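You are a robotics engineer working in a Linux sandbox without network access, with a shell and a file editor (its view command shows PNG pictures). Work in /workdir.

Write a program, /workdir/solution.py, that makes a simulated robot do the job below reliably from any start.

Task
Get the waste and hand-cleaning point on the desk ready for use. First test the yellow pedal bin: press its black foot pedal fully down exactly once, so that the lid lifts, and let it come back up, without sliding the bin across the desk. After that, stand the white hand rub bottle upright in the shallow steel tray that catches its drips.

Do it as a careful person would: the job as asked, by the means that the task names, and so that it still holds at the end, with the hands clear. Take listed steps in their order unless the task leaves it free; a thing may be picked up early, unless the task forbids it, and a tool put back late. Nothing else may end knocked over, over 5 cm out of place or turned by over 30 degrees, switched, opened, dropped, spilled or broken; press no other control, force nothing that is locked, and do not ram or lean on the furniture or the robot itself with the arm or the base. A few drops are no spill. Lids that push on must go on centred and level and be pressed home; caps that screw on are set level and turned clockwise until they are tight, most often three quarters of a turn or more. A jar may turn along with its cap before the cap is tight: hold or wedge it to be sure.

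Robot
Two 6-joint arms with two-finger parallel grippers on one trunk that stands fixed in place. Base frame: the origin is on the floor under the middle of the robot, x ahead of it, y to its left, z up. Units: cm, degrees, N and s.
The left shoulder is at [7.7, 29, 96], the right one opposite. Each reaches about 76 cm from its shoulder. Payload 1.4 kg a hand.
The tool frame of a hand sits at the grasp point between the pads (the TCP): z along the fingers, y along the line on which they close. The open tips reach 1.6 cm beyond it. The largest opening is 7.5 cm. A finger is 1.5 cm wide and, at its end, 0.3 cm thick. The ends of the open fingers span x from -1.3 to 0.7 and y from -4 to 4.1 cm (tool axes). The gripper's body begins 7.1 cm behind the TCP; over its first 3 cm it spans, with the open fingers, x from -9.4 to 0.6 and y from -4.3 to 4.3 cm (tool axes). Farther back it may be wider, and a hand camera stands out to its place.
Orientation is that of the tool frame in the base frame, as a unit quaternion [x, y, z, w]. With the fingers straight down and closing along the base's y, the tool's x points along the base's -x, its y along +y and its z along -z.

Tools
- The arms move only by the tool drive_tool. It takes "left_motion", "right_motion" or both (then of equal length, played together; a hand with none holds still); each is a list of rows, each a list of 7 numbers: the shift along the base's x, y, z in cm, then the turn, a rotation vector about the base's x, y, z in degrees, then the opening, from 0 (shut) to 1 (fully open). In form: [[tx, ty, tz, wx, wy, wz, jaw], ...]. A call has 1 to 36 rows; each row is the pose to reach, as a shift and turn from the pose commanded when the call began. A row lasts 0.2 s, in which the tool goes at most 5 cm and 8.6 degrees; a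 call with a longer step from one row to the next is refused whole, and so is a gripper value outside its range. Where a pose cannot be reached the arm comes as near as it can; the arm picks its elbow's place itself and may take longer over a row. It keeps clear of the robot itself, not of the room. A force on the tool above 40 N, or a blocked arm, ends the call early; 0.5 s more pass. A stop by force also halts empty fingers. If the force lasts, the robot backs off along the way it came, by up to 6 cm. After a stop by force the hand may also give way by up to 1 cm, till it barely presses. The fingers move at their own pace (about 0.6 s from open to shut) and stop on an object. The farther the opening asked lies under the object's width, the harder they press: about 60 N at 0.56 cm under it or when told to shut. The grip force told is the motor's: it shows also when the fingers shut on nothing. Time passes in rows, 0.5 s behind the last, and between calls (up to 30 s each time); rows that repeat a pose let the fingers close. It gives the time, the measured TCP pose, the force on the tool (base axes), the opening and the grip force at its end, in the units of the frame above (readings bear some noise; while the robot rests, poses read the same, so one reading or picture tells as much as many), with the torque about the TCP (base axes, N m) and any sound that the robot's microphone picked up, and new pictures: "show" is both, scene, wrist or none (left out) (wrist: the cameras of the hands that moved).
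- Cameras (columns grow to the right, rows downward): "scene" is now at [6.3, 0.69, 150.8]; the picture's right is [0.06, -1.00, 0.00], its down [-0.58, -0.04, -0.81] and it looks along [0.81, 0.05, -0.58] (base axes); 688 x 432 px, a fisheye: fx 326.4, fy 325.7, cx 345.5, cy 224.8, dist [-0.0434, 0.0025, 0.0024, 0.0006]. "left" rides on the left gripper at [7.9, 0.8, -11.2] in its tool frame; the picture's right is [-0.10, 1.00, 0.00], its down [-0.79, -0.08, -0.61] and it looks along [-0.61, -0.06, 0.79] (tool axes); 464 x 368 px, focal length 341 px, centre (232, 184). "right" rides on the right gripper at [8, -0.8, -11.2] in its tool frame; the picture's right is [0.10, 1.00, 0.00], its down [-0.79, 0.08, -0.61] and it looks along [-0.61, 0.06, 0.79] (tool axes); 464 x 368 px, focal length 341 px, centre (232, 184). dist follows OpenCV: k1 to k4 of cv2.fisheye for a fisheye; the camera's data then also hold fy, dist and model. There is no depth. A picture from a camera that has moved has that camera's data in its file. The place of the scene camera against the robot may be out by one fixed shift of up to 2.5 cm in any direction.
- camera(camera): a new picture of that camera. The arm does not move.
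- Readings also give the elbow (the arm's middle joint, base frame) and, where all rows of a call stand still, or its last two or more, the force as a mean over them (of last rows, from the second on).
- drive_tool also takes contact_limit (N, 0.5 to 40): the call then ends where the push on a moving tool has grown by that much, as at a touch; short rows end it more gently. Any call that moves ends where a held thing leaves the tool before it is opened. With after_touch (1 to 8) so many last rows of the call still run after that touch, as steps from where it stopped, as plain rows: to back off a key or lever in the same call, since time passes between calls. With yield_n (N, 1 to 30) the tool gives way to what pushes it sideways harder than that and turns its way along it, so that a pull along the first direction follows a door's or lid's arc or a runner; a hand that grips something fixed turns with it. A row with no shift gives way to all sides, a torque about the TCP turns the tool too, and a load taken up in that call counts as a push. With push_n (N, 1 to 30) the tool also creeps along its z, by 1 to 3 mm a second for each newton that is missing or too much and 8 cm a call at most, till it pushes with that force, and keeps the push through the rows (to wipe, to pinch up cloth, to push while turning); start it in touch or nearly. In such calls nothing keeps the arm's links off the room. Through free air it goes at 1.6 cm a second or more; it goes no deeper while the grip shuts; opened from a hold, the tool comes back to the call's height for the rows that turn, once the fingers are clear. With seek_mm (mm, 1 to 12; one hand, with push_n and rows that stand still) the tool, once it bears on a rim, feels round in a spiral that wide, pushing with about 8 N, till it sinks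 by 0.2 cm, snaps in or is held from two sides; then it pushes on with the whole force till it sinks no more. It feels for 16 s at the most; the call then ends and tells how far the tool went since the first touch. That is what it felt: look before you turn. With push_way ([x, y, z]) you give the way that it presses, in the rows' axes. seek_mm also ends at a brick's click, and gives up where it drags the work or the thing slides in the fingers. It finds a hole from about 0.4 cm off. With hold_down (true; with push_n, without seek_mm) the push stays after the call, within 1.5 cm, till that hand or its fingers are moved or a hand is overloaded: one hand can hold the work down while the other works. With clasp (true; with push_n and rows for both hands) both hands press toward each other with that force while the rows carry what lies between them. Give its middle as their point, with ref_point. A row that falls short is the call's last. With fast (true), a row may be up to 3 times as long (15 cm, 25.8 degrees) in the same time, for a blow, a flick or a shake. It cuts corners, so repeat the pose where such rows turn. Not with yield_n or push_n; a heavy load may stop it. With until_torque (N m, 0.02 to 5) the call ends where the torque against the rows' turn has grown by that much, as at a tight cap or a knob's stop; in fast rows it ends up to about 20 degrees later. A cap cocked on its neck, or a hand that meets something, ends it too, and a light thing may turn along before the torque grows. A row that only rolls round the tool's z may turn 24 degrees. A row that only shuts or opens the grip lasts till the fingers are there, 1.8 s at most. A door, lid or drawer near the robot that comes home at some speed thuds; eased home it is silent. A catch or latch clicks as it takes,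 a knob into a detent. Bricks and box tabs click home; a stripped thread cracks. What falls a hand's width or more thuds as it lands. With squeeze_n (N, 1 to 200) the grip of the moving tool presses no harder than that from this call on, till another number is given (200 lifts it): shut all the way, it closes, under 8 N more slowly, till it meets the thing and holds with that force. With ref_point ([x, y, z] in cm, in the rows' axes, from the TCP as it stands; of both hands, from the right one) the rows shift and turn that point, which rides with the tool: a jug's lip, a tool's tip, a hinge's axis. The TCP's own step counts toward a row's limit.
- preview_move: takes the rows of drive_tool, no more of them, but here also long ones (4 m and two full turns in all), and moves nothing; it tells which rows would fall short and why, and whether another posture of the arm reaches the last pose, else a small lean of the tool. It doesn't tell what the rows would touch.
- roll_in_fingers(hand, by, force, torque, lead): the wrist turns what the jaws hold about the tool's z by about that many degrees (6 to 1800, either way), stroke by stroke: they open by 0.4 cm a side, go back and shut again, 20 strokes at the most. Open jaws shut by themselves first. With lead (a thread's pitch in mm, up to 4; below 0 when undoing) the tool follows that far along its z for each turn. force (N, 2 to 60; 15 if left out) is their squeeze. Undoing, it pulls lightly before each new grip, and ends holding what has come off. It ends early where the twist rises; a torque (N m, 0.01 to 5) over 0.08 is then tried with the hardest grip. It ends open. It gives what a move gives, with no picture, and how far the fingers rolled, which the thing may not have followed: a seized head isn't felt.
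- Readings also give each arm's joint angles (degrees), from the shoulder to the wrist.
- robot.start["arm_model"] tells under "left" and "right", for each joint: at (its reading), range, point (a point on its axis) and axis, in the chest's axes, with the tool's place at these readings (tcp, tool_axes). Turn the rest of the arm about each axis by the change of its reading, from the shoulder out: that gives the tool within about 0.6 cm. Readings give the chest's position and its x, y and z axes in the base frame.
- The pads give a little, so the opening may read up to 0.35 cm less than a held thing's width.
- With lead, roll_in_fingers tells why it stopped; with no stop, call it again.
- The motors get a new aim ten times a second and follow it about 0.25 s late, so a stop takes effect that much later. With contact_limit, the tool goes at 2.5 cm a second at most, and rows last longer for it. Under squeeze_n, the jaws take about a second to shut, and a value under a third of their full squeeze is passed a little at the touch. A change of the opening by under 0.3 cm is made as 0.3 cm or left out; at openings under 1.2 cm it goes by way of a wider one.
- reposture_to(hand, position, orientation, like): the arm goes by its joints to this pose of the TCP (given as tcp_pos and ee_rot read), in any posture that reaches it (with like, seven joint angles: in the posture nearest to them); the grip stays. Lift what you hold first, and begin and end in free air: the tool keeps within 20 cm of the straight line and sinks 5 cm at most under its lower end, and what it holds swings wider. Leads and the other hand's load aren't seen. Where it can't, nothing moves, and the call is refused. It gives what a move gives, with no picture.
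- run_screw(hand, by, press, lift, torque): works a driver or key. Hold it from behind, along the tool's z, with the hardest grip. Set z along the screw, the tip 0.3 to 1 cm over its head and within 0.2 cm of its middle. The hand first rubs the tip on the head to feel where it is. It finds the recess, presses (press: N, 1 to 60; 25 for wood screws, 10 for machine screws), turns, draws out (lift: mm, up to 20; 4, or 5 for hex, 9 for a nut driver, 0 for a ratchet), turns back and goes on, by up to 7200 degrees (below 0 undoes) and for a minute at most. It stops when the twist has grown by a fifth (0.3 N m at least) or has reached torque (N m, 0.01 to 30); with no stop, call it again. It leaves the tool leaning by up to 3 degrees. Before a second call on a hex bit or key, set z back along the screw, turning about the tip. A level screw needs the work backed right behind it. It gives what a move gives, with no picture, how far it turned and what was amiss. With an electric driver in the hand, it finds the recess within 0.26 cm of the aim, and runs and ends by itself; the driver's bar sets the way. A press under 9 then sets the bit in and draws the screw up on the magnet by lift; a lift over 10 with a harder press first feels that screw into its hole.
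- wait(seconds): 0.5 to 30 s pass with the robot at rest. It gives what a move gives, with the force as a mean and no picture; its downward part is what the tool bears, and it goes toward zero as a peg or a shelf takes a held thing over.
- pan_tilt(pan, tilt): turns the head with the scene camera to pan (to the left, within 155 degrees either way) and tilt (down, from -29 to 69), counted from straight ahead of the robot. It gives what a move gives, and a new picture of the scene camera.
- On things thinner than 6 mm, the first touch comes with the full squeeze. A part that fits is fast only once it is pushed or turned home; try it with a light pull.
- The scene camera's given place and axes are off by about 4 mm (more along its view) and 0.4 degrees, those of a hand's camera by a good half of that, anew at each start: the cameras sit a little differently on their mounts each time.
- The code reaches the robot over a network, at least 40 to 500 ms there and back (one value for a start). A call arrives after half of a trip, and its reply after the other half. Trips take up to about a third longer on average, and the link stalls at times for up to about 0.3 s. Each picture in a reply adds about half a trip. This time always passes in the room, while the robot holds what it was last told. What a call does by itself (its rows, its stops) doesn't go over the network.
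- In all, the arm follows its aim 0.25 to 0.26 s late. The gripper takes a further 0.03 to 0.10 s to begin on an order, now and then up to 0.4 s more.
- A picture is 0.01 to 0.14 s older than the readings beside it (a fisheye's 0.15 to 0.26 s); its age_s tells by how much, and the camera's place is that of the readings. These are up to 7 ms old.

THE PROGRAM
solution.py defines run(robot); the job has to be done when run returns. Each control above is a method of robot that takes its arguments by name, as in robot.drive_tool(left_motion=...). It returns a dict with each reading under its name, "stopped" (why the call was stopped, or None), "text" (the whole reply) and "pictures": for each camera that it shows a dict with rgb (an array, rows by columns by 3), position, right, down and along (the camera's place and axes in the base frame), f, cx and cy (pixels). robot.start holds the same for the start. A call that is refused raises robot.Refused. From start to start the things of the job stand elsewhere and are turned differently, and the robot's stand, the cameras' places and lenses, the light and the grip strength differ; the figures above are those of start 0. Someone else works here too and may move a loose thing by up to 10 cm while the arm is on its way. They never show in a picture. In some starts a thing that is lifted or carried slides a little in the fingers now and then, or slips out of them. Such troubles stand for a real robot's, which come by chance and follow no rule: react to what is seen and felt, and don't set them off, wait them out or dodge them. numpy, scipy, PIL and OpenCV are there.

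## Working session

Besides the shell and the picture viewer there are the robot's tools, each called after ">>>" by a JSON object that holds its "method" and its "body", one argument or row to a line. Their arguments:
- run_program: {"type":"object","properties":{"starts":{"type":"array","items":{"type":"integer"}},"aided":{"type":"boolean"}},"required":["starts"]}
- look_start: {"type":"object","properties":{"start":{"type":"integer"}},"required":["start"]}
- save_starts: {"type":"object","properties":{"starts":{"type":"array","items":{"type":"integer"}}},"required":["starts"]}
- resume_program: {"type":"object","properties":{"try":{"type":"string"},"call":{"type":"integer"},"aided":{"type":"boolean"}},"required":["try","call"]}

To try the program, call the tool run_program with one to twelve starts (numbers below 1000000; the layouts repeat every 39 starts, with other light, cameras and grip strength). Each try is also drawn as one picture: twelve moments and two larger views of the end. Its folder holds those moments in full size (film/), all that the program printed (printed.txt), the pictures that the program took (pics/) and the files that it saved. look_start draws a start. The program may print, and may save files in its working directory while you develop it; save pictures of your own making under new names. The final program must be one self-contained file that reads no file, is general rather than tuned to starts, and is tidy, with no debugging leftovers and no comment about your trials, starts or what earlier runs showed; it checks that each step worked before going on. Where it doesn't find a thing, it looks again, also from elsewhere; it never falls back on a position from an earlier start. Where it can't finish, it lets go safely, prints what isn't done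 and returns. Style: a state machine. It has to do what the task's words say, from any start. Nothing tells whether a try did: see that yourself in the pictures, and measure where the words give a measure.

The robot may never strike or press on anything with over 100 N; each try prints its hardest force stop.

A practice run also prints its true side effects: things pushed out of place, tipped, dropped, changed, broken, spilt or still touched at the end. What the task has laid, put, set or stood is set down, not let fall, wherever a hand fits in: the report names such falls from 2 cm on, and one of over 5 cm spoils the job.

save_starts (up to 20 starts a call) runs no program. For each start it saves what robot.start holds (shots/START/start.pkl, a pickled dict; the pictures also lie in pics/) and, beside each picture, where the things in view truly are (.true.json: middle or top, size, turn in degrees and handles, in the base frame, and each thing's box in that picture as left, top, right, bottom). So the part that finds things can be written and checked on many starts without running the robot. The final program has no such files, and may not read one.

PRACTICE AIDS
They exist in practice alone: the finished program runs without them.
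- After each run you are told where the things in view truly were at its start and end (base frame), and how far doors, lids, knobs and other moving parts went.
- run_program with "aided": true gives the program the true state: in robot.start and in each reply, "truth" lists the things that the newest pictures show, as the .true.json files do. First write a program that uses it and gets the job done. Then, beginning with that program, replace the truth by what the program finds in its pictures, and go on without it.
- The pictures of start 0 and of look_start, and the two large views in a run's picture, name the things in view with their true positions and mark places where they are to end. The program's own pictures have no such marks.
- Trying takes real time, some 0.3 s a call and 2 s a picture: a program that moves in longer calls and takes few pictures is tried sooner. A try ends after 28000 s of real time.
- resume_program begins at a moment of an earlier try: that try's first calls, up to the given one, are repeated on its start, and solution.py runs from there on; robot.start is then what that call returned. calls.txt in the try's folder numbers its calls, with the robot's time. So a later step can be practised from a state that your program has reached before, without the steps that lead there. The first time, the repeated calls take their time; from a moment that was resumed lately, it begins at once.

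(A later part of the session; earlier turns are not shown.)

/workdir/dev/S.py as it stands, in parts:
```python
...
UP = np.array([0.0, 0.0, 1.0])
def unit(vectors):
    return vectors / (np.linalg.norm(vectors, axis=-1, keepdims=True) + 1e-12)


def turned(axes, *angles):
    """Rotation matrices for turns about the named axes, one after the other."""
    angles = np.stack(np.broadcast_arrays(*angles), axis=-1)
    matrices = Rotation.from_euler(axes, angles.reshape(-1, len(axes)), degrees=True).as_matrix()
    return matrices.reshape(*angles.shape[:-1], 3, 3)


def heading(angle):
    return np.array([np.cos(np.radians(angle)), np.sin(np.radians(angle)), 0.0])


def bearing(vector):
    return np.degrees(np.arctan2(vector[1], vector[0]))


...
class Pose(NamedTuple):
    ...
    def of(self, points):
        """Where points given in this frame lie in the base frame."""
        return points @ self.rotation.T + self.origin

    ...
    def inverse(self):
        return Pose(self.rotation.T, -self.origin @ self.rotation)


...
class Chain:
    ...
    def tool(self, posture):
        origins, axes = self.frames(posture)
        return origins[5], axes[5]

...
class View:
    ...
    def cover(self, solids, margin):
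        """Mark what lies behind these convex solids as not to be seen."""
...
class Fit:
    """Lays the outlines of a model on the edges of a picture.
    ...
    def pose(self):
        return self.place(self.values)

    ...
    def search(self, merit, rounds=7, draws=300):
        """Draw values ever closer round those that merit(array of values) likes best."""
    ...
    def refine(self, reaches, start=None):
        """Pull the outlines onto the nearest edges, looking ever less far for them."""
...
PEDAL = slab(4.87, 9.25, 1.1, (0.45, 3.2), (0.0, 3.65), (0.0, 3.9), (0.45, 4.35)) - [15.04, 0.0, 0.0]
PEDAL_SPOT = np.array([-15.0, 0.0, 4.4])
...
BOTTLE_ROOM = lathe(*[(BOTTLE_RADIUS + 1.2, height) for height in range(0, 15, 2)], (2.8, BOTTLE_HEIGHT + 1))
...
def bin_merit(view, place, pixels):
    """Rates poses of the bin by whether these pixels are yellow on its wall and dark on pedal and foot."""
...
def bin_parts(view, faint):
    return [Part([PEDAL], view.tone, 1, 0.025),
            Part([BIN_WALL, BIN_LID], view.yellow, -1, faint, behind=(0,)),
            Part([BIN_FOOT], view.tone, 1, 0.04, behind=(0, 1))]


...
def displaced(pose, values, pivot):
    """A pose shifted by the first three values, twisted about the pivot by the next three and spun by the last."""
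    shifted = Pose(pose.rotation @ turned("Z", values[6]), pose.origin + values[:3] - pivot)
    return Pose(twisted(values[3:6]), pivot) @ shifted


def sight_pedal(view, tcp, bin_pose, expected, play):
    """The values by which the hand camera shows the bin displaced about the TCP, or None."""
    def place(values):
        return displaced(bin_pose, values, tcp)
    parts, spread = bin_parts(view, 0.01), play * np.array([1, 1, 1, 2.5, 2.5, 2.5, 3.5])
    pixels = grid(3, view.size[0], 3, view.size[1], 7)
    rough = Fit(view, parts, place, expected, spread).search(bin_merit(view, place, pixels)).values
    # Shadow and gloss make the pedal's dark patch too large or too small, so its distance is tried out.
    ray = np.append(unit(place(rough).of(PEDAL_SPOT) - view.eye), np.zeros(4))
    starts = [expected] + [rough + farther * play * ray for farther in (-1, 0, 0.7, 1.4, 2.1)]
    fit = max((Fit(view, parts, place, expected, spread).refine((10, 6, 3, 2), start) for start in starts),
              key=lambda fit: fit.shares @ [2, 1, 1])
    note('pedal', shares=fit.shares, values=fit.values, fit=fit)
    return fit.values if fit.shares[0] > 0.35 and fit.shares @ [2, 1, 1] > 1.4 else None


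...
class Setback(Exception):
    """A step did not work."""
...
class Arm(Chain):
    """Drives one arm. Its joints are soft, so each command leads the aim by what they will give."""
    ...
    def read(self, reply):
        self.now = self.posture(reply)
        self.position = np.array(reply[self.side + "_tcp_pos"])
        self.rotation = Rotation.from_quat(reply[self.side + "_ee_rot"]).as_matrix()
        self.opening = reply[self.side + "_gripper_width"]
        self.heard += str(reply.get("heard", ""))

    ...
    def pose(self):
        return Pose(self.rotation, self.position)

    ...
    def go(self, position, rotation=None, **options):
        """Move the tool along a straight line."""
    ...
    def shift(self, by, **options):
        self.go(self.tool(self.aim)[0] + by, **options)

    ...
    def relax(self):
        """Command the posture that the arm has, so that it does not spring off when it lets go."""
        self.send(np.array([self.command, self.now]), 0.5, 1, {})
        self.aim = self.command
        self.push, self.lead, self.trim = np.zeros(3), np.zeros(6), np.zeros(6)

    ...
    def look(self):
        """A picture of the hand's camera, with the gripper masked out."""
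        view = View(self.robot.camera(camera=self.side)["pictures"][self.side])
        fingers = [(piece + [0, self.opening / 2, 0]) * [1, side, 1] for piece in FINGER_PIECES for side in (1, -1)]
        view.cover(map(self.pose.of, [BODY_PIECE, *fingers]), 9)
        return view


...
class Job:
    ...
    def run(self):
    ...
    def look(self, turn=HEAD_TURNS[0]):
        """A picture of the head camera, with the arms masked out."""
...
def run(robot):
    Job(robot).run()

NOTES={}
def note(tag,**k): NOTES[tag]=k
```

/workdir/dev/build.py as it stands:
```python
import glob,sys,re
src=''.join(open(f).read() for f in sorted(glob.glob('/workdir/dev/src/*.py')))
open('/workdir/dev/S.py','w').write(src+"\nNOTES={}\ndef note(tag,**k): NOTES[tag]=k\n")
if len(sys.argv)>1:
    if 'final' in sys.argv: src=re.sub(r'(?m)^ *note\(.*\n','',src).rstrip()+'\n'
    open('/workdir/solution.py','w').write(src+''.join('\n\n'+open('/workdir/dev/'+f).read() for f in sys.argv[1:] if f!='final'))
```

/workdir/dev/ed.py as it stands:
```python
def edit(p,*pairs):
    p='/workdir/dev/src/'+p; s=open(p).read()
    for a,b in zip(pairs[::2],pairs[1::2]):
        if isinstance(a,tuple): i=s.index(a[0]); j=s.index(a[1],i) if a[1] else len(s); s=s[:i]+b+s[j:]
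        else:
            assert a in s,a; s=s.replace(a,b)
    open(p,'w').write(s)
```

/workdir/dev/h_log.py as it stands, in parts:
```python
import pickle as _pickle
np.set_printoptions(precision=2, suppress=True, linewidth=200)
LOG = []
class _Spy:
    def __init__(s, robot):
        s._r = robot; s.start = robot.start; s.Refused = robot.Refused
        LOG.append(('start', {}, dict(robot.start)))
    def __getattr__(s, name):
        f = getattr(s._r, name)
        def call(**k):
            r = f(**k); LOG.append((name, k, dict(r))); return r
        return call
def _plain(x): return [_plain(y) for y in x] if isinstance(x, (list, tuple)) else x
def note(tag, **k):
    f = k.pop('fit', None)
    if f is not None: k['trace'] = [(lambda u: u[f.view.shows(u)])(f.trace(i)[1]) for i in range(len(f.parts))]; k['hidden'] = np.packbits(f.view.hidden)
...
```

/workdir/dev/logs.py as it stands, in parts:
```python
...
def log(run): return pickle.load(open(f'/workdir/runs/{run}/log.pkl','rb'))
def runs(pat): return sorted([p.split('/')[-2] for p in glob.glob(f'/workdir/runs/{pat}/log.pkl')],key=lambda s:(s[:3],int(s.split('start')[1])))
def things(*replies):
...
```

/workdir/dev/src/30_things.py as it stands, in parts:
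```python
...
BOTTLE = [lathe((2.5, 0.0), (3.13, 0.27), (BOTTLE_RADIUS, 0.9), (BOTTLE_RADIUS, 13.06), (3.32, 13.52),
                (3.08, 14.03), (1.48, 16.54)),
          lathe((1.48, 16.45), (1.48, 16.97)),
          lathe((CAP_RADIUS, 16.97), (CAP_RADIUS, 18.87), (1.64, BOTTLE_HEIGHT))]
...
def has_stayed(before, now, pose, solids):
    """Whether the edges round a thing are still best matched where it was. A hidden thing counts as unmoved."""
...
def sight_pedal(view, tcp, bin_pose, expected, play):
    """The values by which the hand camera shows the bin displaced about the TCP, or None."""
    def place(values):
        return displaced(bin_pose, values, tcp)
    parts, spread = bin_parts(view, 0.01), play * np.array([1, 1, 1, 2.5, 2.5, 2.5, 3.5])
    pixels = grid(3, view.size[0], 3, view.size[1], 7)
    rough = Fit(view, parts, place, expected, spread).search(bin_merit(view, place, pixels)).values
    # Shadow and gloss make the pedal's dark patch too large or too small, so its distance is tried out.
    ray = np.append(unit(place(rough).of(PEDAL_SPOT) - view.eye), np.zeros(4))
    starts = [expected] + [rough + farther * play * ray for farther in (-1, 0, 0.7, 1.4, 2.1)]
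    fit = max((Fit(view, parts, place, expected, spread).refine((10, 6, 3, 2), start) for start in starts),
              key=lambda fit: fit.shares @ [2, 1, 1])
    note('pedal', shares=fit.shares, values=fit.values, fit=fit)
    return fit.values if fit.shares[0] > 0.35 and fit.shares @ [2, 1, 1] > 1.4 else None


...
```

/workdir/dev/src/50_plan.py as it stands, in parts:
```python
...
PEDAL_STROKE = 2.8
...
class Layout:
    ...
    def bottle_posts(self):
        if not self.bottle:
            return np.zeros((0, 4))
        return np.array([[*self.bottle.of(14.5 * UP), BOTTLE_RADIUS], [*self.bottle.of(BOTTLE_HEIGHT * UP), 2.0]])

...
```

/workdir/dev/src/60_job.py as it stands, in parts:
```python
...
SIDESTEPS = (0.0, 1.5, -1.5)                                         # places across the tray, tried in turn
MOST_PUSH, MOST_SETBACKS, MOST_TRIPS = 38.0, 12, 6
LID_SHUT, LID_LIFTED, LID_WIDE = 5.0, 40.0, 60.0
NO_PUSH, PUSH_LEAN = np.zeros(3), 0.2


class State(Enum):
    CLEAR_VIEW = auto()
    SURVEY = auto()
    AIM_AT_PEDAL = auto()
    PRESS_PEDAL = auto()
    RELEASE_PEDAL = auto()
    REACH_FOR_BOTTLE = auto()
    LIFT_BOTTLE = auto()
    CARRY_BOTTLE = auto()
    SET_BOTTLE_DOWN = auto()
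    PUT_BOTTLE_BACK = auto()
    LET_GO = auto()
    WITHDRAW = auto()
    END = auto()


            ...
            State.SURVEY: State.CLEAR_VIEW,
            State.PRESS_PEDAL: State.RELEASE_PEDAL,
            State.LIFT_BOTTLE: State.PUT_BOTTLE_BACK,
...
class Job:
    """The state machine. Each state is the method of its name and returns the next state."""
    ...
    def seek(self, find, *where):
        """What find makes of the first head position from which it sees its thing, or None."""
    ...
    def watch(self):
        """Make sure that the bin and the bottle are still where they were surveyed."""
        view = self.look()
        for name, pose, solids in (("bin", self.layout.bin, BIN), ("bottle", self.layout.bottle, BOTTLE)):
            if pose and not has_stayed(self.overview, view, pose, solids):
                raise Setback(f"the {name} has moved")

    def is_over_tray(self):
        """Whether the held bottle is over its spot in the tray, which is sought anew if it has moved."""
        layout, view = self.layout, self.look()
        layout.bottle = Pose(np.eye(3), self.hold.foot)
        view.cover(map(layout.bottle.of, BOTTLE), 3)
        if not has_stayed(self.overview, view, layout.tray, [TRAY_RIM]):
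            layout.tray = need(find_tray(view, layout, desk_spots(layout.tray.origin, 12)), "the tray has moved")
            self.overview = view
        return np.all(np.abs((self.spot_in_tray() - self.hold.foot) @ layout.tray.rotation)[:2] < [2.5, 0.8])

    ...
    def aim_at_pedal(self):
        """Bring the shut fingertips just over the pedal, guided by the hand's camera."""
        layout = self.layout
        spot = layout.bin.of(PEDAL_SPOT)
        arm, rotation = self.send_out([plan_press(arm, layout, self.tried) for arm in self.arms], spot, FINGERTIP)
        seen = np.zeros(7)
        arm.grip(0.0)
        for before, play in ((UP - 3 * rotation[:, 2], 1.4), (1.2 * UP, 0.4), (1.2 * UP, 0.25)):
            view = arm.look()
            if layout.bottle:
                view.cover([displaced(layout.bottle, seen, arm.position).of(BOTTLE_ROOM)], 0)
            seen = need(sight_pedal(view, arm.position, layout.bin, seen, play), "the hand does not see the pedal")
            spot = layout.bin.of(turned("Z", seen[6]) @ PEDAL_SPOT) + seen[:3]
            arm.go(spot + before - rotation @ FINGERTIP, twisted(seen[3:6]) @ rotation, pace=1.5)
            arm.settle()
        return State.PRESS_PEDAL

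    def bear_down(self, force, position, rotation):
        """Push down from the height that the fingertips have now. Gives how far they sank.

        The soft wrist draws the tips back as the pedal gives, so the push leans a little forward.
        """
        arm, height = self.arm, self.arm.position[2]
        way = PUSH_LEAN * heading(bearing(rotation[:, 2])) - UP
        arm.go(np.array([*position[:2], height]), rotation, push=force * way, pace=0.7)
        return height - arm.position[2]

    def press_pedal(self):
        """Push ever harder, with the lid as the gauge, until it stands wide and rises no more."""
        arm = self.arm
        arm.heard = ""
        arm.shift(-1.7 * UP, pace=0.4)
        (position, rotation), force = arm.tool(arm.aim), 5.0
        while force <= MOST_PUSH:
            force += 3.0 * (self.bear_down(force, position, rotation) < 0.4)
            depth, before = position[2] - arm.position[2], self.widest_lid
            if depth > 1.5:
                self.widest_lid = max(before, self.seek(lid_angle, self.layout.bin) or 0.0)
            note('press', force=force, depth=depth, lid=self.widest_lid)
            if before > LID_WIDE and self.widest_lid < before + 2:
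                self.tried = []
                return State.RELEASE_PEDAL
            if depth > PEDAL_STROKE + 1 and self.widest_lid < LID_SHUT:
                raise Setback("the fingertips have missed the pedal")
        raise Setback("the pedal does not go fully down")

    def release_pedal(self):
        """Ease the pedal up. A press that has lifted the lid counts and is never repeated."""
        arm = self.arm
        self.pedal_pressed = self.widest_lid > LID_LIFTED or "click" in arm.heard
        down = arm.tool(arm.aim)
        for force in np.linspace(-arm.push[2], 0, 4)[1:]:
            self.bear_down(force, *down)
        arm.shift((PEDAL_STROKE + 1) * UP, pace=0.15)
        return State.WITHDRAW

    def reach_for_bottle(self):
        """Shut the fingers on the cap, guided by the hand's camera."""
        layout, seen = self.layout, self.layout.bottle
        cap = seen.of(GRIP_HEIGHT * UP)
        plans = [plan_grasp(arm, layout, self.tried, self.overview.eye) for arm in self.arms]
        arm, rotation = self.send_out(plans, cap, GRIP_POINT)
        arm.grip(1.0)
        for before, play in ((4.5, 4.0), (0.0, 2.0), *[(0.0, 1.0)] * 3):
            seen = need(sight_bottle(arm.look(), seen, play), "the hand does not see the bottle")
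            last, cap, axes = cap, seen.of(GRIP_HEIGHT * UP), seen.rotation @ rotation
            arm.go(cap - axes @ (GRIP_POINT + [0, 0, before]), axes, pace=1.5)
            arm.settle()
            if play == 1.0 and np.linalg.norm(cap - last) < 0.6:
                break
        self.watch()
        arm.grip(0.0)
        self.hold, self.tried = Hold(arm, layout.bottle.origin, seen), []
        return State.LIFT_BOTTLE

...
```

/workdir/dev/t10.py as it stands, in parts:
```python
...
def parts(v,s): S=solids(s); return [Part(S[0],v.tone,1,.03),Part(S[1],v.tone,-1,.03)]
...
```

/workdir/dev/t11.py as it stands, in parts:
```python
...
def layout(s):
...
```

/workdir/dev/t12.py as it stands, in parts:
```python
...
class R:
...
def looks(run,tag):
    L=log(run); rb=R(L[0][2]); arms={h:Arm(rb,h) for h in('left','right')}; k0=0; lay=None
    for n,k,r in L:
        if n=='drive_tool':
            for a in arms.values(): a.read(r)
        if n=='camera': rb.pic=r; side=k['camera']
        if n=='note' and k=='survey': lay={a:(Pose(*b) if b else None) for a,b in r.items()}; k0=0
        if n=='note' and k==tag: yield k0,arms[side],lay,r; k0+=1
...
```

View /workdir/view/z.png

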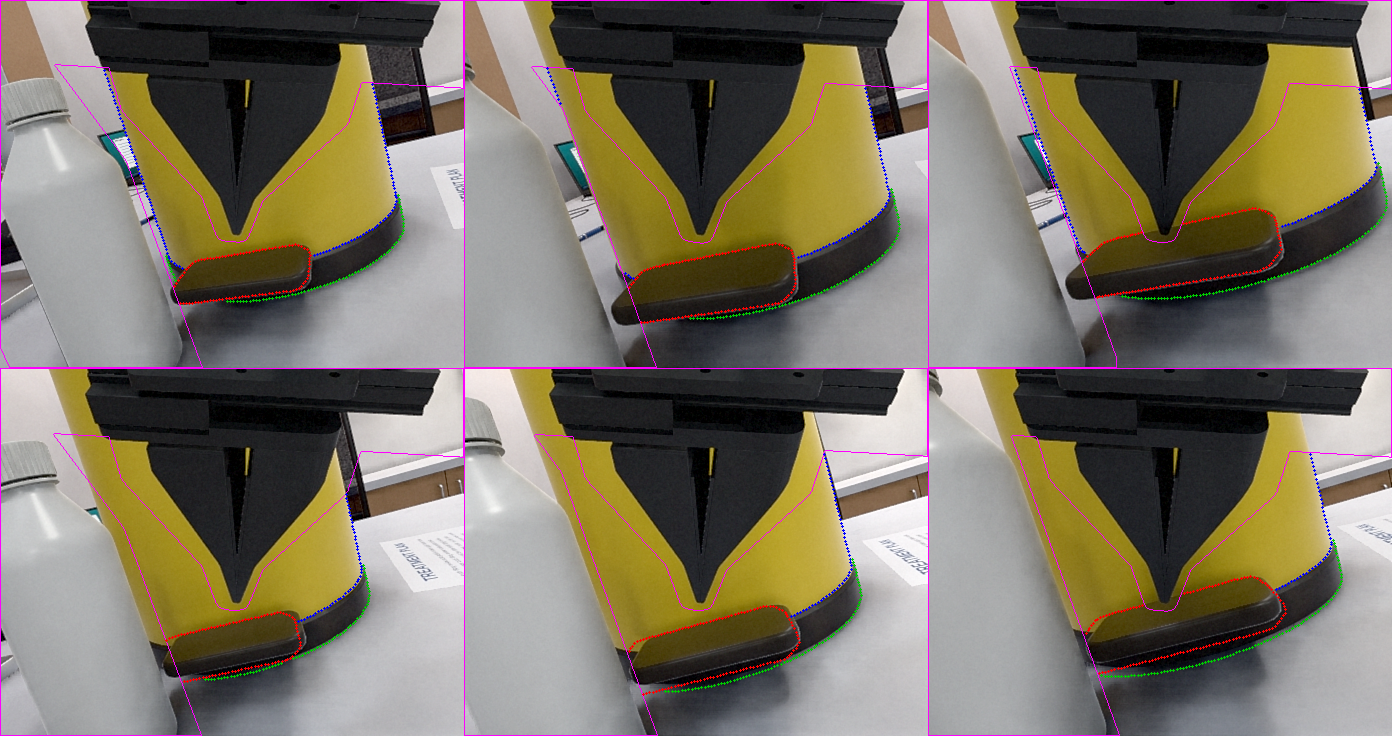

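```bash
cd /workdir/dev && cp S.py S_old.py && python3 - <<'EOF'
from ed import edit
edit('30_things.py',
("    rough = Fit(view, parts, place, expected, spread).search","    note('pedal'"),
'''    fit = Fit(view, parts, place, expected, spread).search(bin_merit(view, place, pixels))
    # Shadow and gloss make the pedal's dark patch too large or too small, so its distance is tried out.
    ray = np.append(unit(fit.pose.of(PEDAL_SPOT) - view.eye), np.zeros(4))
    fits = [Fit(view, parts, place, expected, spread).refine((10, 6, 3, 2))]
    for farther in ((-1.4, 0.0, 1.0, 2.0, 3.0), (-1.6, -0.8, 0.8, 1.6, 2.4)):
        fits += [Fit(view, parts, place, expected, spread).refine((10, 6, 3, 2), fit.values + step * ray)
                 for step in farther]
        fit = max(fits, key=lambda fit: fit.shares @ [2, 1, 1])
''')
EOF
python3 build.py; cat > t26.py <<'EOF'
from t12 import *
import S_old,time
np.set_printoptions(precision=1)
PL=eval(sys.argv[2])
def chain(M,run,cut,plays):
    seen=np.zeros(7); out=[]; sh=[]
    for k,a,lay,r in looks(run,'pedal'):
        if len(out)==3: break
        v=a.look(); v.cover([displaced(lay['bottle'],seen,a.position).of(BOTTLE_ROOM)],0)
        if cut is not None:
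            P=displaced(lay['bin'],cut,a.position); v.cover([P.of(np.array([[x,y,z] for x,y in((-17,4.2),(-17,25),(-22,15)) for z in(-3,15)]))],0)
        M.sight_pedal(v,a.position,lay['bin'],seen,plays[k]); N=M.NOTES['pedal']; seen=N['values']; sh.append(N['shares']@[2,1,1])
        out.append((lay['bin'].of(turned('Z',seen[6])@PEDAL_SPOT)+seen[:3])@lay['bin'].rotation)
    return np.array(out),seen,np.array(sh)
def one(run):
    t=time.time(); ref,seen,sh=chain(S,run,None,PL); t=time.time()-t
    a,_,sa=chain(S,run,seen,PL); b,_,sb=chain(S_old,run,seen,(1.4,.4,.25))
    m=ref[:2].mean(0)
    return run,(ref-m)[:,0],sh,(a-m)[:,0],sa,(b-m)[:,0],sb,t
if __name__=='__main__':
  with Pool(2) as P: R=P.map(one,[r for r in runs(sys.argv[1]) if r>'015'])
  pickle.dump(R,open('/tmp/t26.pkl','wb'))
  for i,n in((1,'plain new'),(3,'cut new'),(5,'cut old')):
    e=np.array([r[i] for r in R]); print(n,'mean',e.mean(0).round(2).tolist(),'sd',e.std(0).round(2).tolist(),'>0.7:',(abs(e)>.7).sum(0),'minshare',np.array([r[i+1] for r in R]).min(0))
    for r in sorted(R,key=lambda r:-abs(r[i]).max())[:5]: print('   ',r[0],r[i],r[i+1])
  print(len(R),np.mean([r[-1] for r in R]))
EOF
OMP_NUM_THREADS=1 timeout 570 python3 t26.py '0[12]*' '(1.4,.4,.25)'
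```

```text
plain new mean [-0.01, 0.01, 0.07] sd [0.05, 0.05, 0.08] >0.7: [0 0 0] minshare [2.9 2.8 2.8]
    015_start89 [ 0.  -0.   0.4] [3.7 3.3 3. ]
    018_start1119 [ 0.1 -0.1  0.3] [3.8 3.6 3.1]
    019_start1141 [-0.   0.   0.3] [3.6 3.3 3. ]
    022_start1130 [-0.   0.   0.3] [3.8 3.6 3. ]
    017_start115 [-0.   0.   0.2] [3.3 3.2 3.4]
cut new mean [0.04, 0.13, 0.15] sd [0.1, 0.13, 0.13] >0.7: [0 0 0] minshare [2.6 2.8 2.7]
    019_start1139 [0.3 0.4 0.5] [3.4 3.6 3.4]
    021_start1139 [0.1 0.4 0.5] [3.6 3.6 3.4]
    016_start103 [0.  0.4 0.5] [3.6 3.6 3.5]
    021_start103 [0.3 0.3 0.4] [3.5 3.5 3.5]
    019_start1137 [-0.   0.   0.4] [3.8 3.7 2.9]
cut old mean [-0.66, -0.48, -0.41] sd [1.05, 0.96, 0.89] >0.7: [29 23 23] minshare [2.1 2.3 1.9]
    017_start114 [-2.8 -2.2 -2.3] [2.6 2.6 2.2]
    022_start1136 [-2.8 -1.9 -1.8] [2.6 2.5 2. ]
    019_start1135 [-2.8 -2.3 -1.8] [2.4 2.3 2.1]
    018_start1124 [-2.7 -2.1 -1.8] [2.7 2.7 2.3]
    019_start1139 [-2.6 -2.  -1.6] [2.6 2.4 2.2]
86 2.377859256988348
```

```bash
cd /workdir/dev; cat > t23.py <<'EOF'
# true place of the fingertip on the pedal (distance from the bin's axis; flat 13.05..17.0)
from t12 import *
np.set_printoptions(precision=1)
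def one(run):
    L=log(run); rb=R(L[0][2]); arms={h:Arm(rb,h) for h in('left','right')}; out=[]; ang=0
    for n,k,r in L:
        if n=='drive_tool':
            for a in arms.values(): a.read(r)
        if n=='camera':
            rb.pic=r; side=k['camera']; T=things(r)
            if 'pedal' in T: ang=T['pedal']['now']; pz=T['pedal']['pivot'][2]-75
        if n=='note' and k=='survey': lay={a:(Pose(*b) if b else None) for a,b in r.items()}
        if n=='note' and k=='pedal': seen=r['values']
        if n=='note' and k=='tip':
            a=arms[side]; v=a.look(); v.cover([displaced(lay['bottle'],seen,a.position).of(BOTTLE_ROOM)],0)
            pv=np.array([9.5,0,pz]); parts=bin_parts(v,.01); parts[0]=parts[0]._replace(solids=[(PEDAL-pv)@turned('Y',-ang).T+pv])
            place=lambda x: displaced(lay['bin'],x,a.position)
            f=max((Fit(v,parts,place,seen,.6*np.array([1,1,1,2.5,2.5,2.5,1])).refine((14,10,6,3,2),seen+np.r_[dx*lay['bin'].rotation[:,0]+dz*UP,0,0,0,0]) for dx in(-.7,0,.7) for dz in(-.3,0,.3)),key=lambda f:f.shares.sum()); seen=f.values
            tip=f.pose.inverse().of(a.pose.of(np.array([[0,0,1.6],[.7,0,1.6],[-1.3,0,1.6]])))
            out.append([r['F'],ang,-tip[0,0],tip[0,1],f.shares.sum(),-tip[1,0],np.hypot(*tip[2,:2])]); lean=r['lean']
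    o=np.array(out); return '%s lean %.2f minshare %.1f low corner<=%.1f top corner>=%.1f y %.1f..%.1f\n   '%(run[9:],lean,o[:,4].min(),o[:,5].max(),o[:,6].min(),o[:,3].min(),o[:,3].max())+' '.join('%.0f/%.0f:%.1f'%tuple(x[:3]) for x in o)
with Pool(2) as P:
    for s in P.imap(one,runs(sys.argv[1])): print(s.replace('-0:','0:'))
EOF
OMP_NUM_THREADS=1 python3 t23.py '022*'
```

```text
88 lean 0.00 minshare 2.3 low corner<=15.2 top corner>=13.2 y -0.1..0.1
   0/0:14.2 5/0:14.4 8/0:14.4 11/0:14.4 14/0:14.2 17/2:14.7 17/6:14.1 17/6:14.5 11/6:14.5 6/6:14.5 0/6:14.5
1120 lean 0.00 minshare 1.9 low corner<=20.0 top corner>=15.9 y -0.7..0.3
   0/0:16.8 5/0:17.9 5/0:19.5 5/0:19.4 3/0:19.0 2/0:18.0 0/0:17.7
1121 lean 0.35 minshare 2.2 low corner<=15.1 top corner>=12.6 y -0.4..0.2
   0/0:14.3 5/0:14.6 8/0:14.6 11/0:14.5 14/0:14.1 17/0:13.9 20/0:13.7 23/0:13.4 26/3:13.9 26/6:13.9 26/6:14.1 26/6:14.1 17/6:14.1 9/6:14.1 0/6:14.2
1124 lean 0.35 minshare 2.2 low corner<=15.1 top corner>=11.9 y -0.9..0.1
   0/0:14.6 5/0:14.6 8/0:14.5 11/0:13.9 14/0:13.4 17/0:13.1 20/0:12.7 23/2:12.7 23/6:13.6 23/6:13.5 15/6:13.6 8/6:13.6 0/5:13.8
1125 lean 0.20 minshare 2.3 low corner<=15.3 top corner>=13.3 y -0.1..1.0
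   0/0:14.3 5/0:14.6 8/0:14.7 11/0:14.4 14/0:14.4 17/1:14.4 17/2:14.7 17/4:14.6 17/6:14.5 17/6:14.5 11/6:14.5 6/6:14.5 0/6:14.5
1128 lean 0.35 minshare 2.2 low corner<=14.9 top corner>=12.5 y -0.6..0.1
   0/0:14.2 5/0:14.4 8/0:14.4 11/0:14.2 14/0:13.8 17/0:13.6 20/0:13.3 23/3:13.8 23/6:13.8 23/6:13.8 15/6:13.8 8/6:13.8 0/6:13.9
1130 lean 0.35 minshare 2.2 low corner<=15.1 top corner>=12.6 y 0.0..0.2
   0/0:14.5 5/0:14.6 8/0:14.6 11/0:14.6 14/0:14.1 17/0:13.9 20/0:13.6 23/0:13.4 26/1:13.6 29/5:14.1 29/6:14.3 29/6:14.3 19/6:14.3 10/6:14.3 0/5:14.4
1131 lean 0.00 minshare 2.2 low corner<=14.9 top corner>=14.3 y -0.2..0.9
   0/0:15.1 5/0:15.1 8/0:15.1 11/0:15.1 11/0:15.0 14/0:15.0 14/1:15.0 17/6:15.1 17/6:14.6 11/6:14.1 6/6:14.1 0/5:13.7
1136 lean 0.00 minshare 2.3 low corner<=15.8 top corner>=13.6 y 0.0..0.7
   0/0:14.4 5/0:14.8 8/0:14.9 11/0:15.0 14/0:14.9 17/2:15.1 17/5:14.9 17/6:15.4 17/6:15.3 11/6:15.3 6/6:14.9 0/6:15.0
1139 lean 0.20 minshare 2.3 low corner<=15.3 top corner>=13.0 y -0.3..0.4
   0/0:14.8 5/0:14.7 8/0:14.7 11/0:14.5 14/0:14.0 17/0:13.9 20/2:14.1 20/6:14.0 20/6:14.2 20/6:14.1 13/6:14.2 7/6:14.1 0/6:14.1
```

```bash
cd /workdir/dev && python3 - <<'EOF'
from ed import edit
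edit('30_things.py',"fit.shares @ [2, 1, 1] > 1.4","fit.shares @ [2, 1, 1] > 2.0")
edit('60_job.py',
("    def bear_down(","    def reach_for_bottle"),
'''    def bear_down(self, force, position, rotation):
        """Push down from the height that the fingertips have now. Gives how far they sank.

        The soft wrist draws the tips back as the pedal gives, so the push leans forward and against their drift.
        """
        arm, height = self.arm, self.arm.position[2]
        aim = np.array([*position[:2], height])
        push = force * (PUSH_LEAN * heading(bearing(rotation[:, 2])) - UP) + CENTRING * (aim - arm.position)
        arm.go(aim, rotation, push=push, pace=0.7)
        return height - arm.position[2]

    def press_pedal(self):
        """Push ever harder, with the lid as the gauge, until it stands wide and more force lifts it no farther."""
        arm = self.arm
        arm.heard = ""
        arm.shift(-1.7 * UP, pace=0.4)
        position, rotation = arm.tool(arm.aim)
        force = lifting_force = 5.0
        while force <= MOST_PUSH:
            sank = self.bear_down(force, position, rotation)
            *drift, depth = position - arm.position
            lid = (self.seek(lid_angle, self.layout.bin) or 0.0) if depth > 1.5 else 0.0
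            if lid > self.widest_lid + 2:
                self.widest_lid, lifting_force = lid, force
            note('press', force=force, depth=depth, lid=lid)
            if self.widest_lid > LID_WIDE and force > lifting_force + PUSH_STEP:
                self.pedal_pressed, self.tried = True, []
                return State.RELEASE_PEDAL
            if np.linalg.norm(drift) > 3.0 or (depth > PEDAL_STROKE + 0.4 and lid < LID_SHUT):
                raise Setback("the fingertips are off the pedal")
            force += PUSH_STEP * (sank < 0.4)
        raise Setback("the pedal does not go fully down")

    def release_pedal(self):
        arm = self.arm
        down = arm.tool(arm.aim)
        for force in np.linspace(-arm.push[2], 0, 4)[1:]:
            self.bear_down(force, *down)
        arm.shift((PEDAL_STROKE + 1) * UP, push=NO_PUSH, pace=0.15)
        return State.WITHDRAW

    def break_off_press(self):
        """Stop pushing. A press that has clicked or lifted the lid counts and is never repeated."""
        self.pedal_pressed = self.widest_lid > LID_LIFTED or "click" in self.arm.heard
        self.arm.relax()
        return State.WITHDRAW

''',
"    RELEASE_PEDAL = auto()\n","    RELEASE_PEDAL = auto()\n    BREAK_OFF_PRESS = auto()\n",
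"State.PRESS_PEDAL: State.RELEASE_PEDAL,","State.PRESS_PEDAL: State.BREAK_OFF_PRESS,",
"NO_PUSH, PUSH_LEAN = np.zeros(3), 0.2\n","""NO_PUSH, PUSH_STEP, MOST_PUSH = np.zeros(3), 2.0, 37.0
PUSH_LEAN, CENTRING = 0.17, 1.2  # level push on the pedal: per N of downward push, and per cm of drift
""",
"MOST_PUSH, MOST_SETBACKS, MOST_TRIPS = 38.0, 12, 6","MOST_SETBACKS, MOST_TRIPS = 12, 6",
"""            if layout.bottle:
                view.cover([displaced(""","""            view.cover([displaced(""",
"            if pose and not has_stayed(","            if not has_stayed(")
edit('50_plan.py',"""        if not self.bottle:
            return np.zeros((0, 4))
""","")
edit('30_things.py',"""    if layout.bottle:
        view.cover(map(layout.bottle.of, BOTTLE), 3)
""","""    view.cover(map(layout.bottle.of, BOTTLE), 3)
""")
EOF
cat > h_press.py <<'EOF'
_bd = Job.bear_down
def _bear(self, *a):
    if not any(k == 'tip' for n, k, r in LOG if n == 'note'): self.arm.look(); note('tip', F=0, lean=PUSH_LEAN)
    r = _bd(self, *a)
    if a[0] > 10 or a[0] < 1: self.arm.look(); note('tip', F=a[0], lean=PUSH_LEAN)
    return r
Job.bear_down = _bear
Job.reach_for_bottle = lambda self: (setattr(self, 'bottle_placed', True), State.END)[1]
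EOF
python3 build.py h_log.py h_press.py
```

```text
(no output)
```

>>> {"method": "run_program", "body": {
  "starts": [1125,1136,1120,1124,1131,72,111],
  "aided": true
}}

```text
start 1125: the program ran to its end; ended at 71 s after 59 calls; force stops 0; side effects: none; picture: runs/023_start1125/film.png
truly, at the start (base frame, cm): soiled waste bin pedal middle [33.9, -64.0, 78.9], turned to -0.0 degrees (shut 0.0, open 6.0); hand rub bottle middle [33.9, -54.0, 84.5], turned 59.0 degrees; instrument tray top [59.7, -34.6, 75.3], turned 78.0 degrees; instrument tray middle [59.7, -34.6, 75.9], turned 78.0 degrees
truly, at the end (base frame, cm): soiled waste bin pedal middle [33.9, -64.0, 78.9], turned to -0.0 degrees (shut 0.0, open 6.0); hand rub bottle middle [33.9, -54.0, 84.5], turned 59.0 degrees; instrument tray top [59.7, -34.6, 75.3], turned 78.0 degrees; treatment plan sheet middle [11.9, -87.4, 75.0], its own corners [[-6.2, -86.4, 75.0], [5.0, -104.2, 75.1], [30.1, -88.3, 75.1], [18.9, -70.6, 75.0]], 100% lying open
truly, parts that move: soiled waste bin pedal turns from 0 (shut) to 6 (open) degrees: -0 at the start, -0 to 6.5 on the way, -0 at the end; soiled waste bin lid turns from 0 (shut) to 94 (open) degrees: -0 at the start, -0 to 37.3 on the way, -0 at the end

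start 1136: the program ran to its end; ended at 93 s after 60 calls; force stops 0; side effects: none; picture: runs/023_start1136/film.png
truly, at the start (base frame, cm): soiled waste bin pedal middle [37.3, -68.5, 78.9], turned to -0.0 degrees (shut 0.0, open 6.0); hand rub bottle middle [38.7, -54.7, 84.5], turned -48.0 degrees; instrument tray top [61.2, -42.4, 75.3], turned -137.0 degrees; soiled waste bin lid middle [47.4, -79.5, 111.3], turned to -0.0 degrees (shut 0.0, open 94.0); soiled waste bin middle [47.5, -79.6, 92.2], turned -137.0 degrees; treatment plan sheet middle [15.1, -91.7, 75.0], its own corners [[-3.0, -90.8, 75.0], [8.3, -108.5, 75.1], [33.3, -92.5, 75.1], [22.0, -74.8, 75.0]], 100% lying open
truly, at the end (base frame, cm): soiled waste bin pedal middle [37.3, -68.5, 78.9], turned to -0.0 degrees (shut 0.0, open 6.0); hand rub bottle middle [38.7, -54.7, 84.5], turned -48.0 degrees; instrument tray top [61.2, -42.4, 75.3], turned -137.0 degrees
truly, parts that move: soiled waste bin pedal turns from 0 (shut) to 6 (open) degrees: -0 at the start, -0 to 6.5 on the way, -0 at the end; soiled waste bin lid turns from 0 (shut) to 94 (open) degrees: -0 at the start, -0 to 25.2 on the way, -0 at the end

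start 1120: the program ran to its end; ended at 82 s after 58 calls; force stops 0; side effects: none; picture: runs/023_start1120/film.png
truly, at the start (base frame, cm): soiled waste bin pedal middle [59.6, -18.8, 78.9], turned to -0.0 degrees (shut 0.0, open 6.0); hand rub bottle middle [56.0, -11.0, 84.5], turned 150.0 degrees; instrument tray middle [69.6, 21.0, 75.9], turned -94.0 degrees
truly, at the end (base frame, cm): soiled waste bin pedal middle [59.6, -18.8, 78.9], turned to -0.0 degrees (shut 0.0, open 6.0); hand rub bottle middle [56.0, -11.0, 84.5], turned 150.0 degrees; instrument tray top [69.6, 21.0, 75.3], turned -94.0 degrees
truly, parts that move: soiled waste bin pedal turns from 0 (shut) to 6 (open) degrees: -0 at the start, -0 to 6.5 on the way, -0 at the end; soiled waste bin lid turns from 0 (shut) to 94 (open) degrees: -0 at the start, -0 to 37.1 on the way, -0 at the end

start 1124: the program ran to its end; ended at 102 s after 58 calls; force stops 0; side effects: none; picture: runs/023_start1124/film.png
truly, at the start (base frame, cm): soiled waste bin pedal middle [65.5, -6.8, 78.9], turned to -0.0 degrees (shut 0.0, open 6.0); hand rub bottle middle [64.0, 17.2, 84.5], turned 76.0 degrees; instrument tray top [65.2, 38.8, 75.3], turned -147.0 degrees
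truly, at the end (base frame, cm): soiled waste bin pedal middle [65.5, -6.8, 78.9], turned to -0.0 degrees (shut 0.0, open 6.0); hand rub bottle middle [64.0, 17.2, 84.5], turned 76.0 degrees; instrument tray top [65.2, 38.8, 75.3], turned -147.0 degrees
truly, parts that move: soiled waste bin pedal turns from 0 (shut) to 6 (open) degrees: -0 at the start, -0 to 6.5 on the way, -0 at the end; soiled waste bin lid turns from 0 (shut) to 94 (open) degrees: -0 at the start, -0 to 7.7 on the way, -0 at the end

start 1131: the program ran to its end; ended at 80 s after 52 calls; force stops 0; side effects: none; picture: runs/023_start1131/film.png
truly, at the start (base frame, cm): soiled waste bin pedal middle [73.6, -9.7, 78.9], turned to -0.0 degrees (shut 0.0, open 6.0); hand rub bottle middle [66.0, 3.1, 84.5], turned 83.0 degrees; instrument tray top [69.9, 28.9, 75.3], turned 12.0 degrees; instrument tray middle [69.9, 28.9, 75.9], turned 12.0 degrees
truly, at the end (base frame, cm): soiled waste bin pedal middle [73.6, -9.7, 78.9], turned to -0.0 degrees (shut 0.0, open 6.0); hand rub bottle middle [66.0, 3.1, 84.5], turned 83.0 degrees; instrument tray top [69.9, 28.9, 75.3], turned 12.0 degrees
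truly, parts that move: soiled waste bin pedal turns from 0 (shut) to 6 (open) degrees: -0 at the start, -0 to 6.5 on the way, -0 at the end; soiled waste bin lid turns from 0 (shut) to 94 (open) degrees: -0 at the start, -0 to 19 on the way, -0 at the end
PRESS_PEDAL: the right arm stopped: stopped in row 5 (right hand): the arm was blocked (hand on something outside); the commanded pose is now the measured one

start 72: the program ran to its end; ended at 71 s after 58 calls; force stops 0; side effects: none; picture: runs/023_start72/film.png
truly, at the start (base frame, cm): soiled waste bin pedal middle [33.9, -64.0, 78.9], turned to -0.0 degrees (shut 0.0, open 6.0); hand rub bottle middle [33.9, -54.0, 84.5], turned 59.0 degrees; instrument tray top [59.7, -34.6, 75.3], turned 78.0 degrees; instrument tray middle [59.7, -34.6, 75.9], turned 78.0 degrees
truly, at the end (base frame, cm): soiled waste bin pedal middle [33.9, -64.0, 78.9], turned to -0.0 degrees (shut 0.0, open 6.0); hand rub bottle middle [33.9, -54.0, 84.5], turned 59.0 degrees; instrument tray top [59.7, -34.6, 75.3], turned 78.0 degrees; treatment plan sheet middle [11.9, -87.4, 75.0], its own corners [[-6.2, -86.4, 75.0], [5.0, -104.2, 75.1], [30.1, -88.3, 75.1], [18.9, -70.6, 75.0]], 100% lying open
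truly, parts that move: soiled waste bin pedal turns from 0 (shut) to 6 (open) degrees: -0 at the start, -0 to 6.5 on the way, -0 at the end; soiled waste bin lid turns from 0 (shut) to 94 (open) degrees: -0 at the start, -0 to 42.6 on the way, -0 at the end

start 111: the program ran to its end; ended at 75 s after 59 calls; force stops 0; side effects: none; picture: runs/023_start111/film.png
truly, at the start (base frame, cm): soiled waste bin pedal middle [33.9, -64.0, 78.9], turned to -0.0 degrees (shut 0.0, open 6.0); hand rub bottle middle [33.9, -54.0, 84.5], turned 59.0 degrees; instrument tray top [59.7, -34.7, 75.3], turned 78.0 degrees; soiled waste bin middle [44.0, -75.1, 92.2], turned -138.0 degrees; soiled waste bin lid middle [43.9, -75.0, 111.3], turned to -0.0 degrees (shut 0.0, open 94.0); treatment plan sheet middle [11.9, -87.4, 75.0], its own corners [[-6.3, -86.4, 75.0], [5.0, -104.2, 75.1], [30.1, -88.3, 75.1], [18.9, -70.6, 75.0]], 100% lying open
truly, at the end (base frame, cm): soiled waste bin pedal middle [33.9, -64.0, 78.9], turned to -0.0 degrees (shut 0.0, open 6.0); hand rub bottle middle [33.9, -54.0, 84.5], turned 59.0 degrees; instrument tray top [59.7, -34.7, 75.3], turned 78.0 degrees; treatment plan sheet middle [11.9, -87.4, 75.0], its own corners [[-6.3, -86.4, 75.0], [5.0, -104.2, 75.1], [30.1, -88.3, 75.1], [18.9, -70.6, 75.0]], 100% lying open
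truly, parts that move: soiled waste bin pedal turns from 0 (shut) to 6 (open) degrees: -0 at the start, -0 to 6.5 on the way, -0 at the end; soiled waste bin lid turns from 0 (shut) to 94 (open) degrees: -0 at the start, -0 to 42.1 on the way, -0 at the end
```

```bash
cd /workdir/dev && OMP_NUM_THREADS=1 python3 t23.py '023*'; python3 tl.py 023_start1131 PRESS SURVEY | cut -c1-120 | grep -v "^    left\|^    right\|stayed\|tip" | tail -22; python3 - <<'EOF'
from logs import *
np.set_printoptions(precision=1,suppress=True,linewidth=200)
for run in runs('023*'):
    st=None;o=[]
    for n,k,r in log(run):
        if n=='note' and k=='state': st=r['state']
        if n=='drive_tool' and st=='PRESS_PEDAL': o.append((r['right_joint angles'],r['right_ft_force'],r['right_ft_torque'],r['stopped']))
    print(run[9:],*[np.array(x) for x in [x for x in o if not x[3]][-1][:3]])
EOF
```

```text
72 lean 0.17 minshare 2.3 low corner<=15.1 top corner>=12.8 y 0.2..0.8
   0/0:13.7 11/0:14.4 13/0:14.2 15/0:14.2 17/0:14.3 19/2:14.6 19/4:14.5 19/6:14.4 19/6:14.4 21/6:14.4 23/6:14.4 15/6:14.4 0/6:14.4
111 lean 0.17 minshare 2.3 low corner<=15.0 top corner>=13.2 y 0.3..0.9
   0/0:14.3 11/0:14.3 13/0:14.2 15/0:14.1 17/0:14.1 19/2:14.5 19/4:14.5 19/6:14.5 19/6:14.5 21/6:14.4 23/6:14.5 15/6:14.5 0/6:14.5
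1120 lean 0.17 minshare 2.5 low corner<=15.2 top corner>=13.1 y 0.4..0.7
   0/0:14.2 11/0:14.6 13/0:14.3 15/0:14.3 17/0:14.3 19/4:14.7 19/6:14.1 19/6:14.1 21/6:14.1 23/6:14.1 15/6:14.1 0/6:14.1
1124 lean 0.17 minshare 1.5 low corner<=15.1 top corner>=12.9 y -0.4..0.1
   0/0:14.6 11/0:14.2 13/0:13.9 15/0:13.8 17/1:13.8 19/5:14.3 19/6:14.3 19/6:14.3 21/6:14.3 23/6:14.3 15/6:14.2 0/6:14.3
1125 lean 0.17 minshare 2.4 low corner<=15.5 top corner>=13.3 y -0.1..0.7
   0/0:14.3 11/0:14.4 13/0:14.4 15/0:14.3 17/1:14.6 19/4:14.9 19/6:14.8 19/6:14.8 21/6:14.8 23/6:14.8 15/6:14.8 0/6:14.8
1131 lean 0.17 minshare 2.4 low corner<=14.9 top corner>=14.7 y -0.1..0.7
   0/0:15.0 11/0:15.0 13/0:14.9 15/0:15.0 17/2:14.9 17/4:14.8 17/6:14.6 17/6:14.7 19/6:14.2
1136 lean 0.17 minshare 2.0 low corner<=15.1 top corner>=13.1 y 0.0..0.8
   0/0:14.2 11/0:14.5 13/0:14.4 15/0:14.3 17/0:14.3 19/2:14.6 19/6:14.4 19/6:14.7 19/6:14.5 21/6:14.5 23/6:14.6 15/6:14.0 0/6:14.0
      press 15.0 0.97 0.0
  54.0 [ 71.1 -10.4  79.9] p23.5 [ 1  0 16] 0.0 
    scene 1.8 [66.0, 3.1, 84.5] 0
      press 17.0 1.73 18.0
  56.4 [ 71.1 -10.5  79.1] p23.6 [-1  1 14] 0.0 
    scene 5.6 [66.0, 3.1, 84.5] 0
      press 17.0 2.59 52.0
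  58.7 [ 70.7 -10.5  77.9] p25.0 [-4 -2 17] 0.0 
    scene 6.5 [66.0, 3.1, 84.5] 0
      press 17.0 3.78 68.0
  61.0 [ 71.1 -10.5  77.8] p23.5 [-8 -3 21] 0.0 
    scene 6.5 [66.0, 3.1, 84.5] 0
      press 17.0 3.86 68.0
  63.7 [ 71.  -10.4  77.5] p23.6 [-8 -2 22] 0.0 
    scene 6.5 [66.0, 3.1, 84.5] 0
      press 19.0 4.14 68.0
  66.9 [ 71.6 -10.6  79.7] p18.8 [-12  -4   9] 0.0 stopped in row 5 (right hand): the arm was blocked (hand on something
BREAK_OFF_PRESS
  68.2 [ 71.9 -10.4  79.5] p19.7 [-5 -1  3] 0.0 
WITHDRAW
  70.2 [ 64.3 -13.9  79.7] p24.2 [ 4  3 -3] 0.0  thud
  76.2 [ 20.3 -51.4  99. ] p77.3 [ 2 -2  1] 0.0 
72 [-59.6  31.3   0.  128.3 -23.5  67.3 -10.3] [-4.9  2.6 24.2] [ 0.  -0.1  0. ]
111 [-59.6  31.4   0.  127.9 -23.4  68.4  -9.3] [-4.3  2.8 24.2] [-0.  -0.1  0.1]
1120 [  6.8  46.4   0.  101.3 -14.4  78.2  20. ] [-5.1 -1.4 24.9] [-0. -0. -0.]
1124 [22.6 63.   0.  66.7  3.8 97.5  8.4] [-4.4 -2.  26. ] [-0.  -0.2  0.1]
1125 [-64.8  35.1   0.  118.6  -8.1  54.3 -14.3] [-4.6  4.4 25.1] [ 0.1 -0.1 -0.1]
1131 [ 18.3  70.3   0.   74.1 -30.5  81.8 -75.2] [-7.7 -2.2 22.2] [-0.1 -0.  -0.1]
1136 [-55.4  38.5   0.  115.4 -17.5  73.8 -18.5] [-5.5  3.8 25.5] [ 0.1 -0.2  0.1]
```

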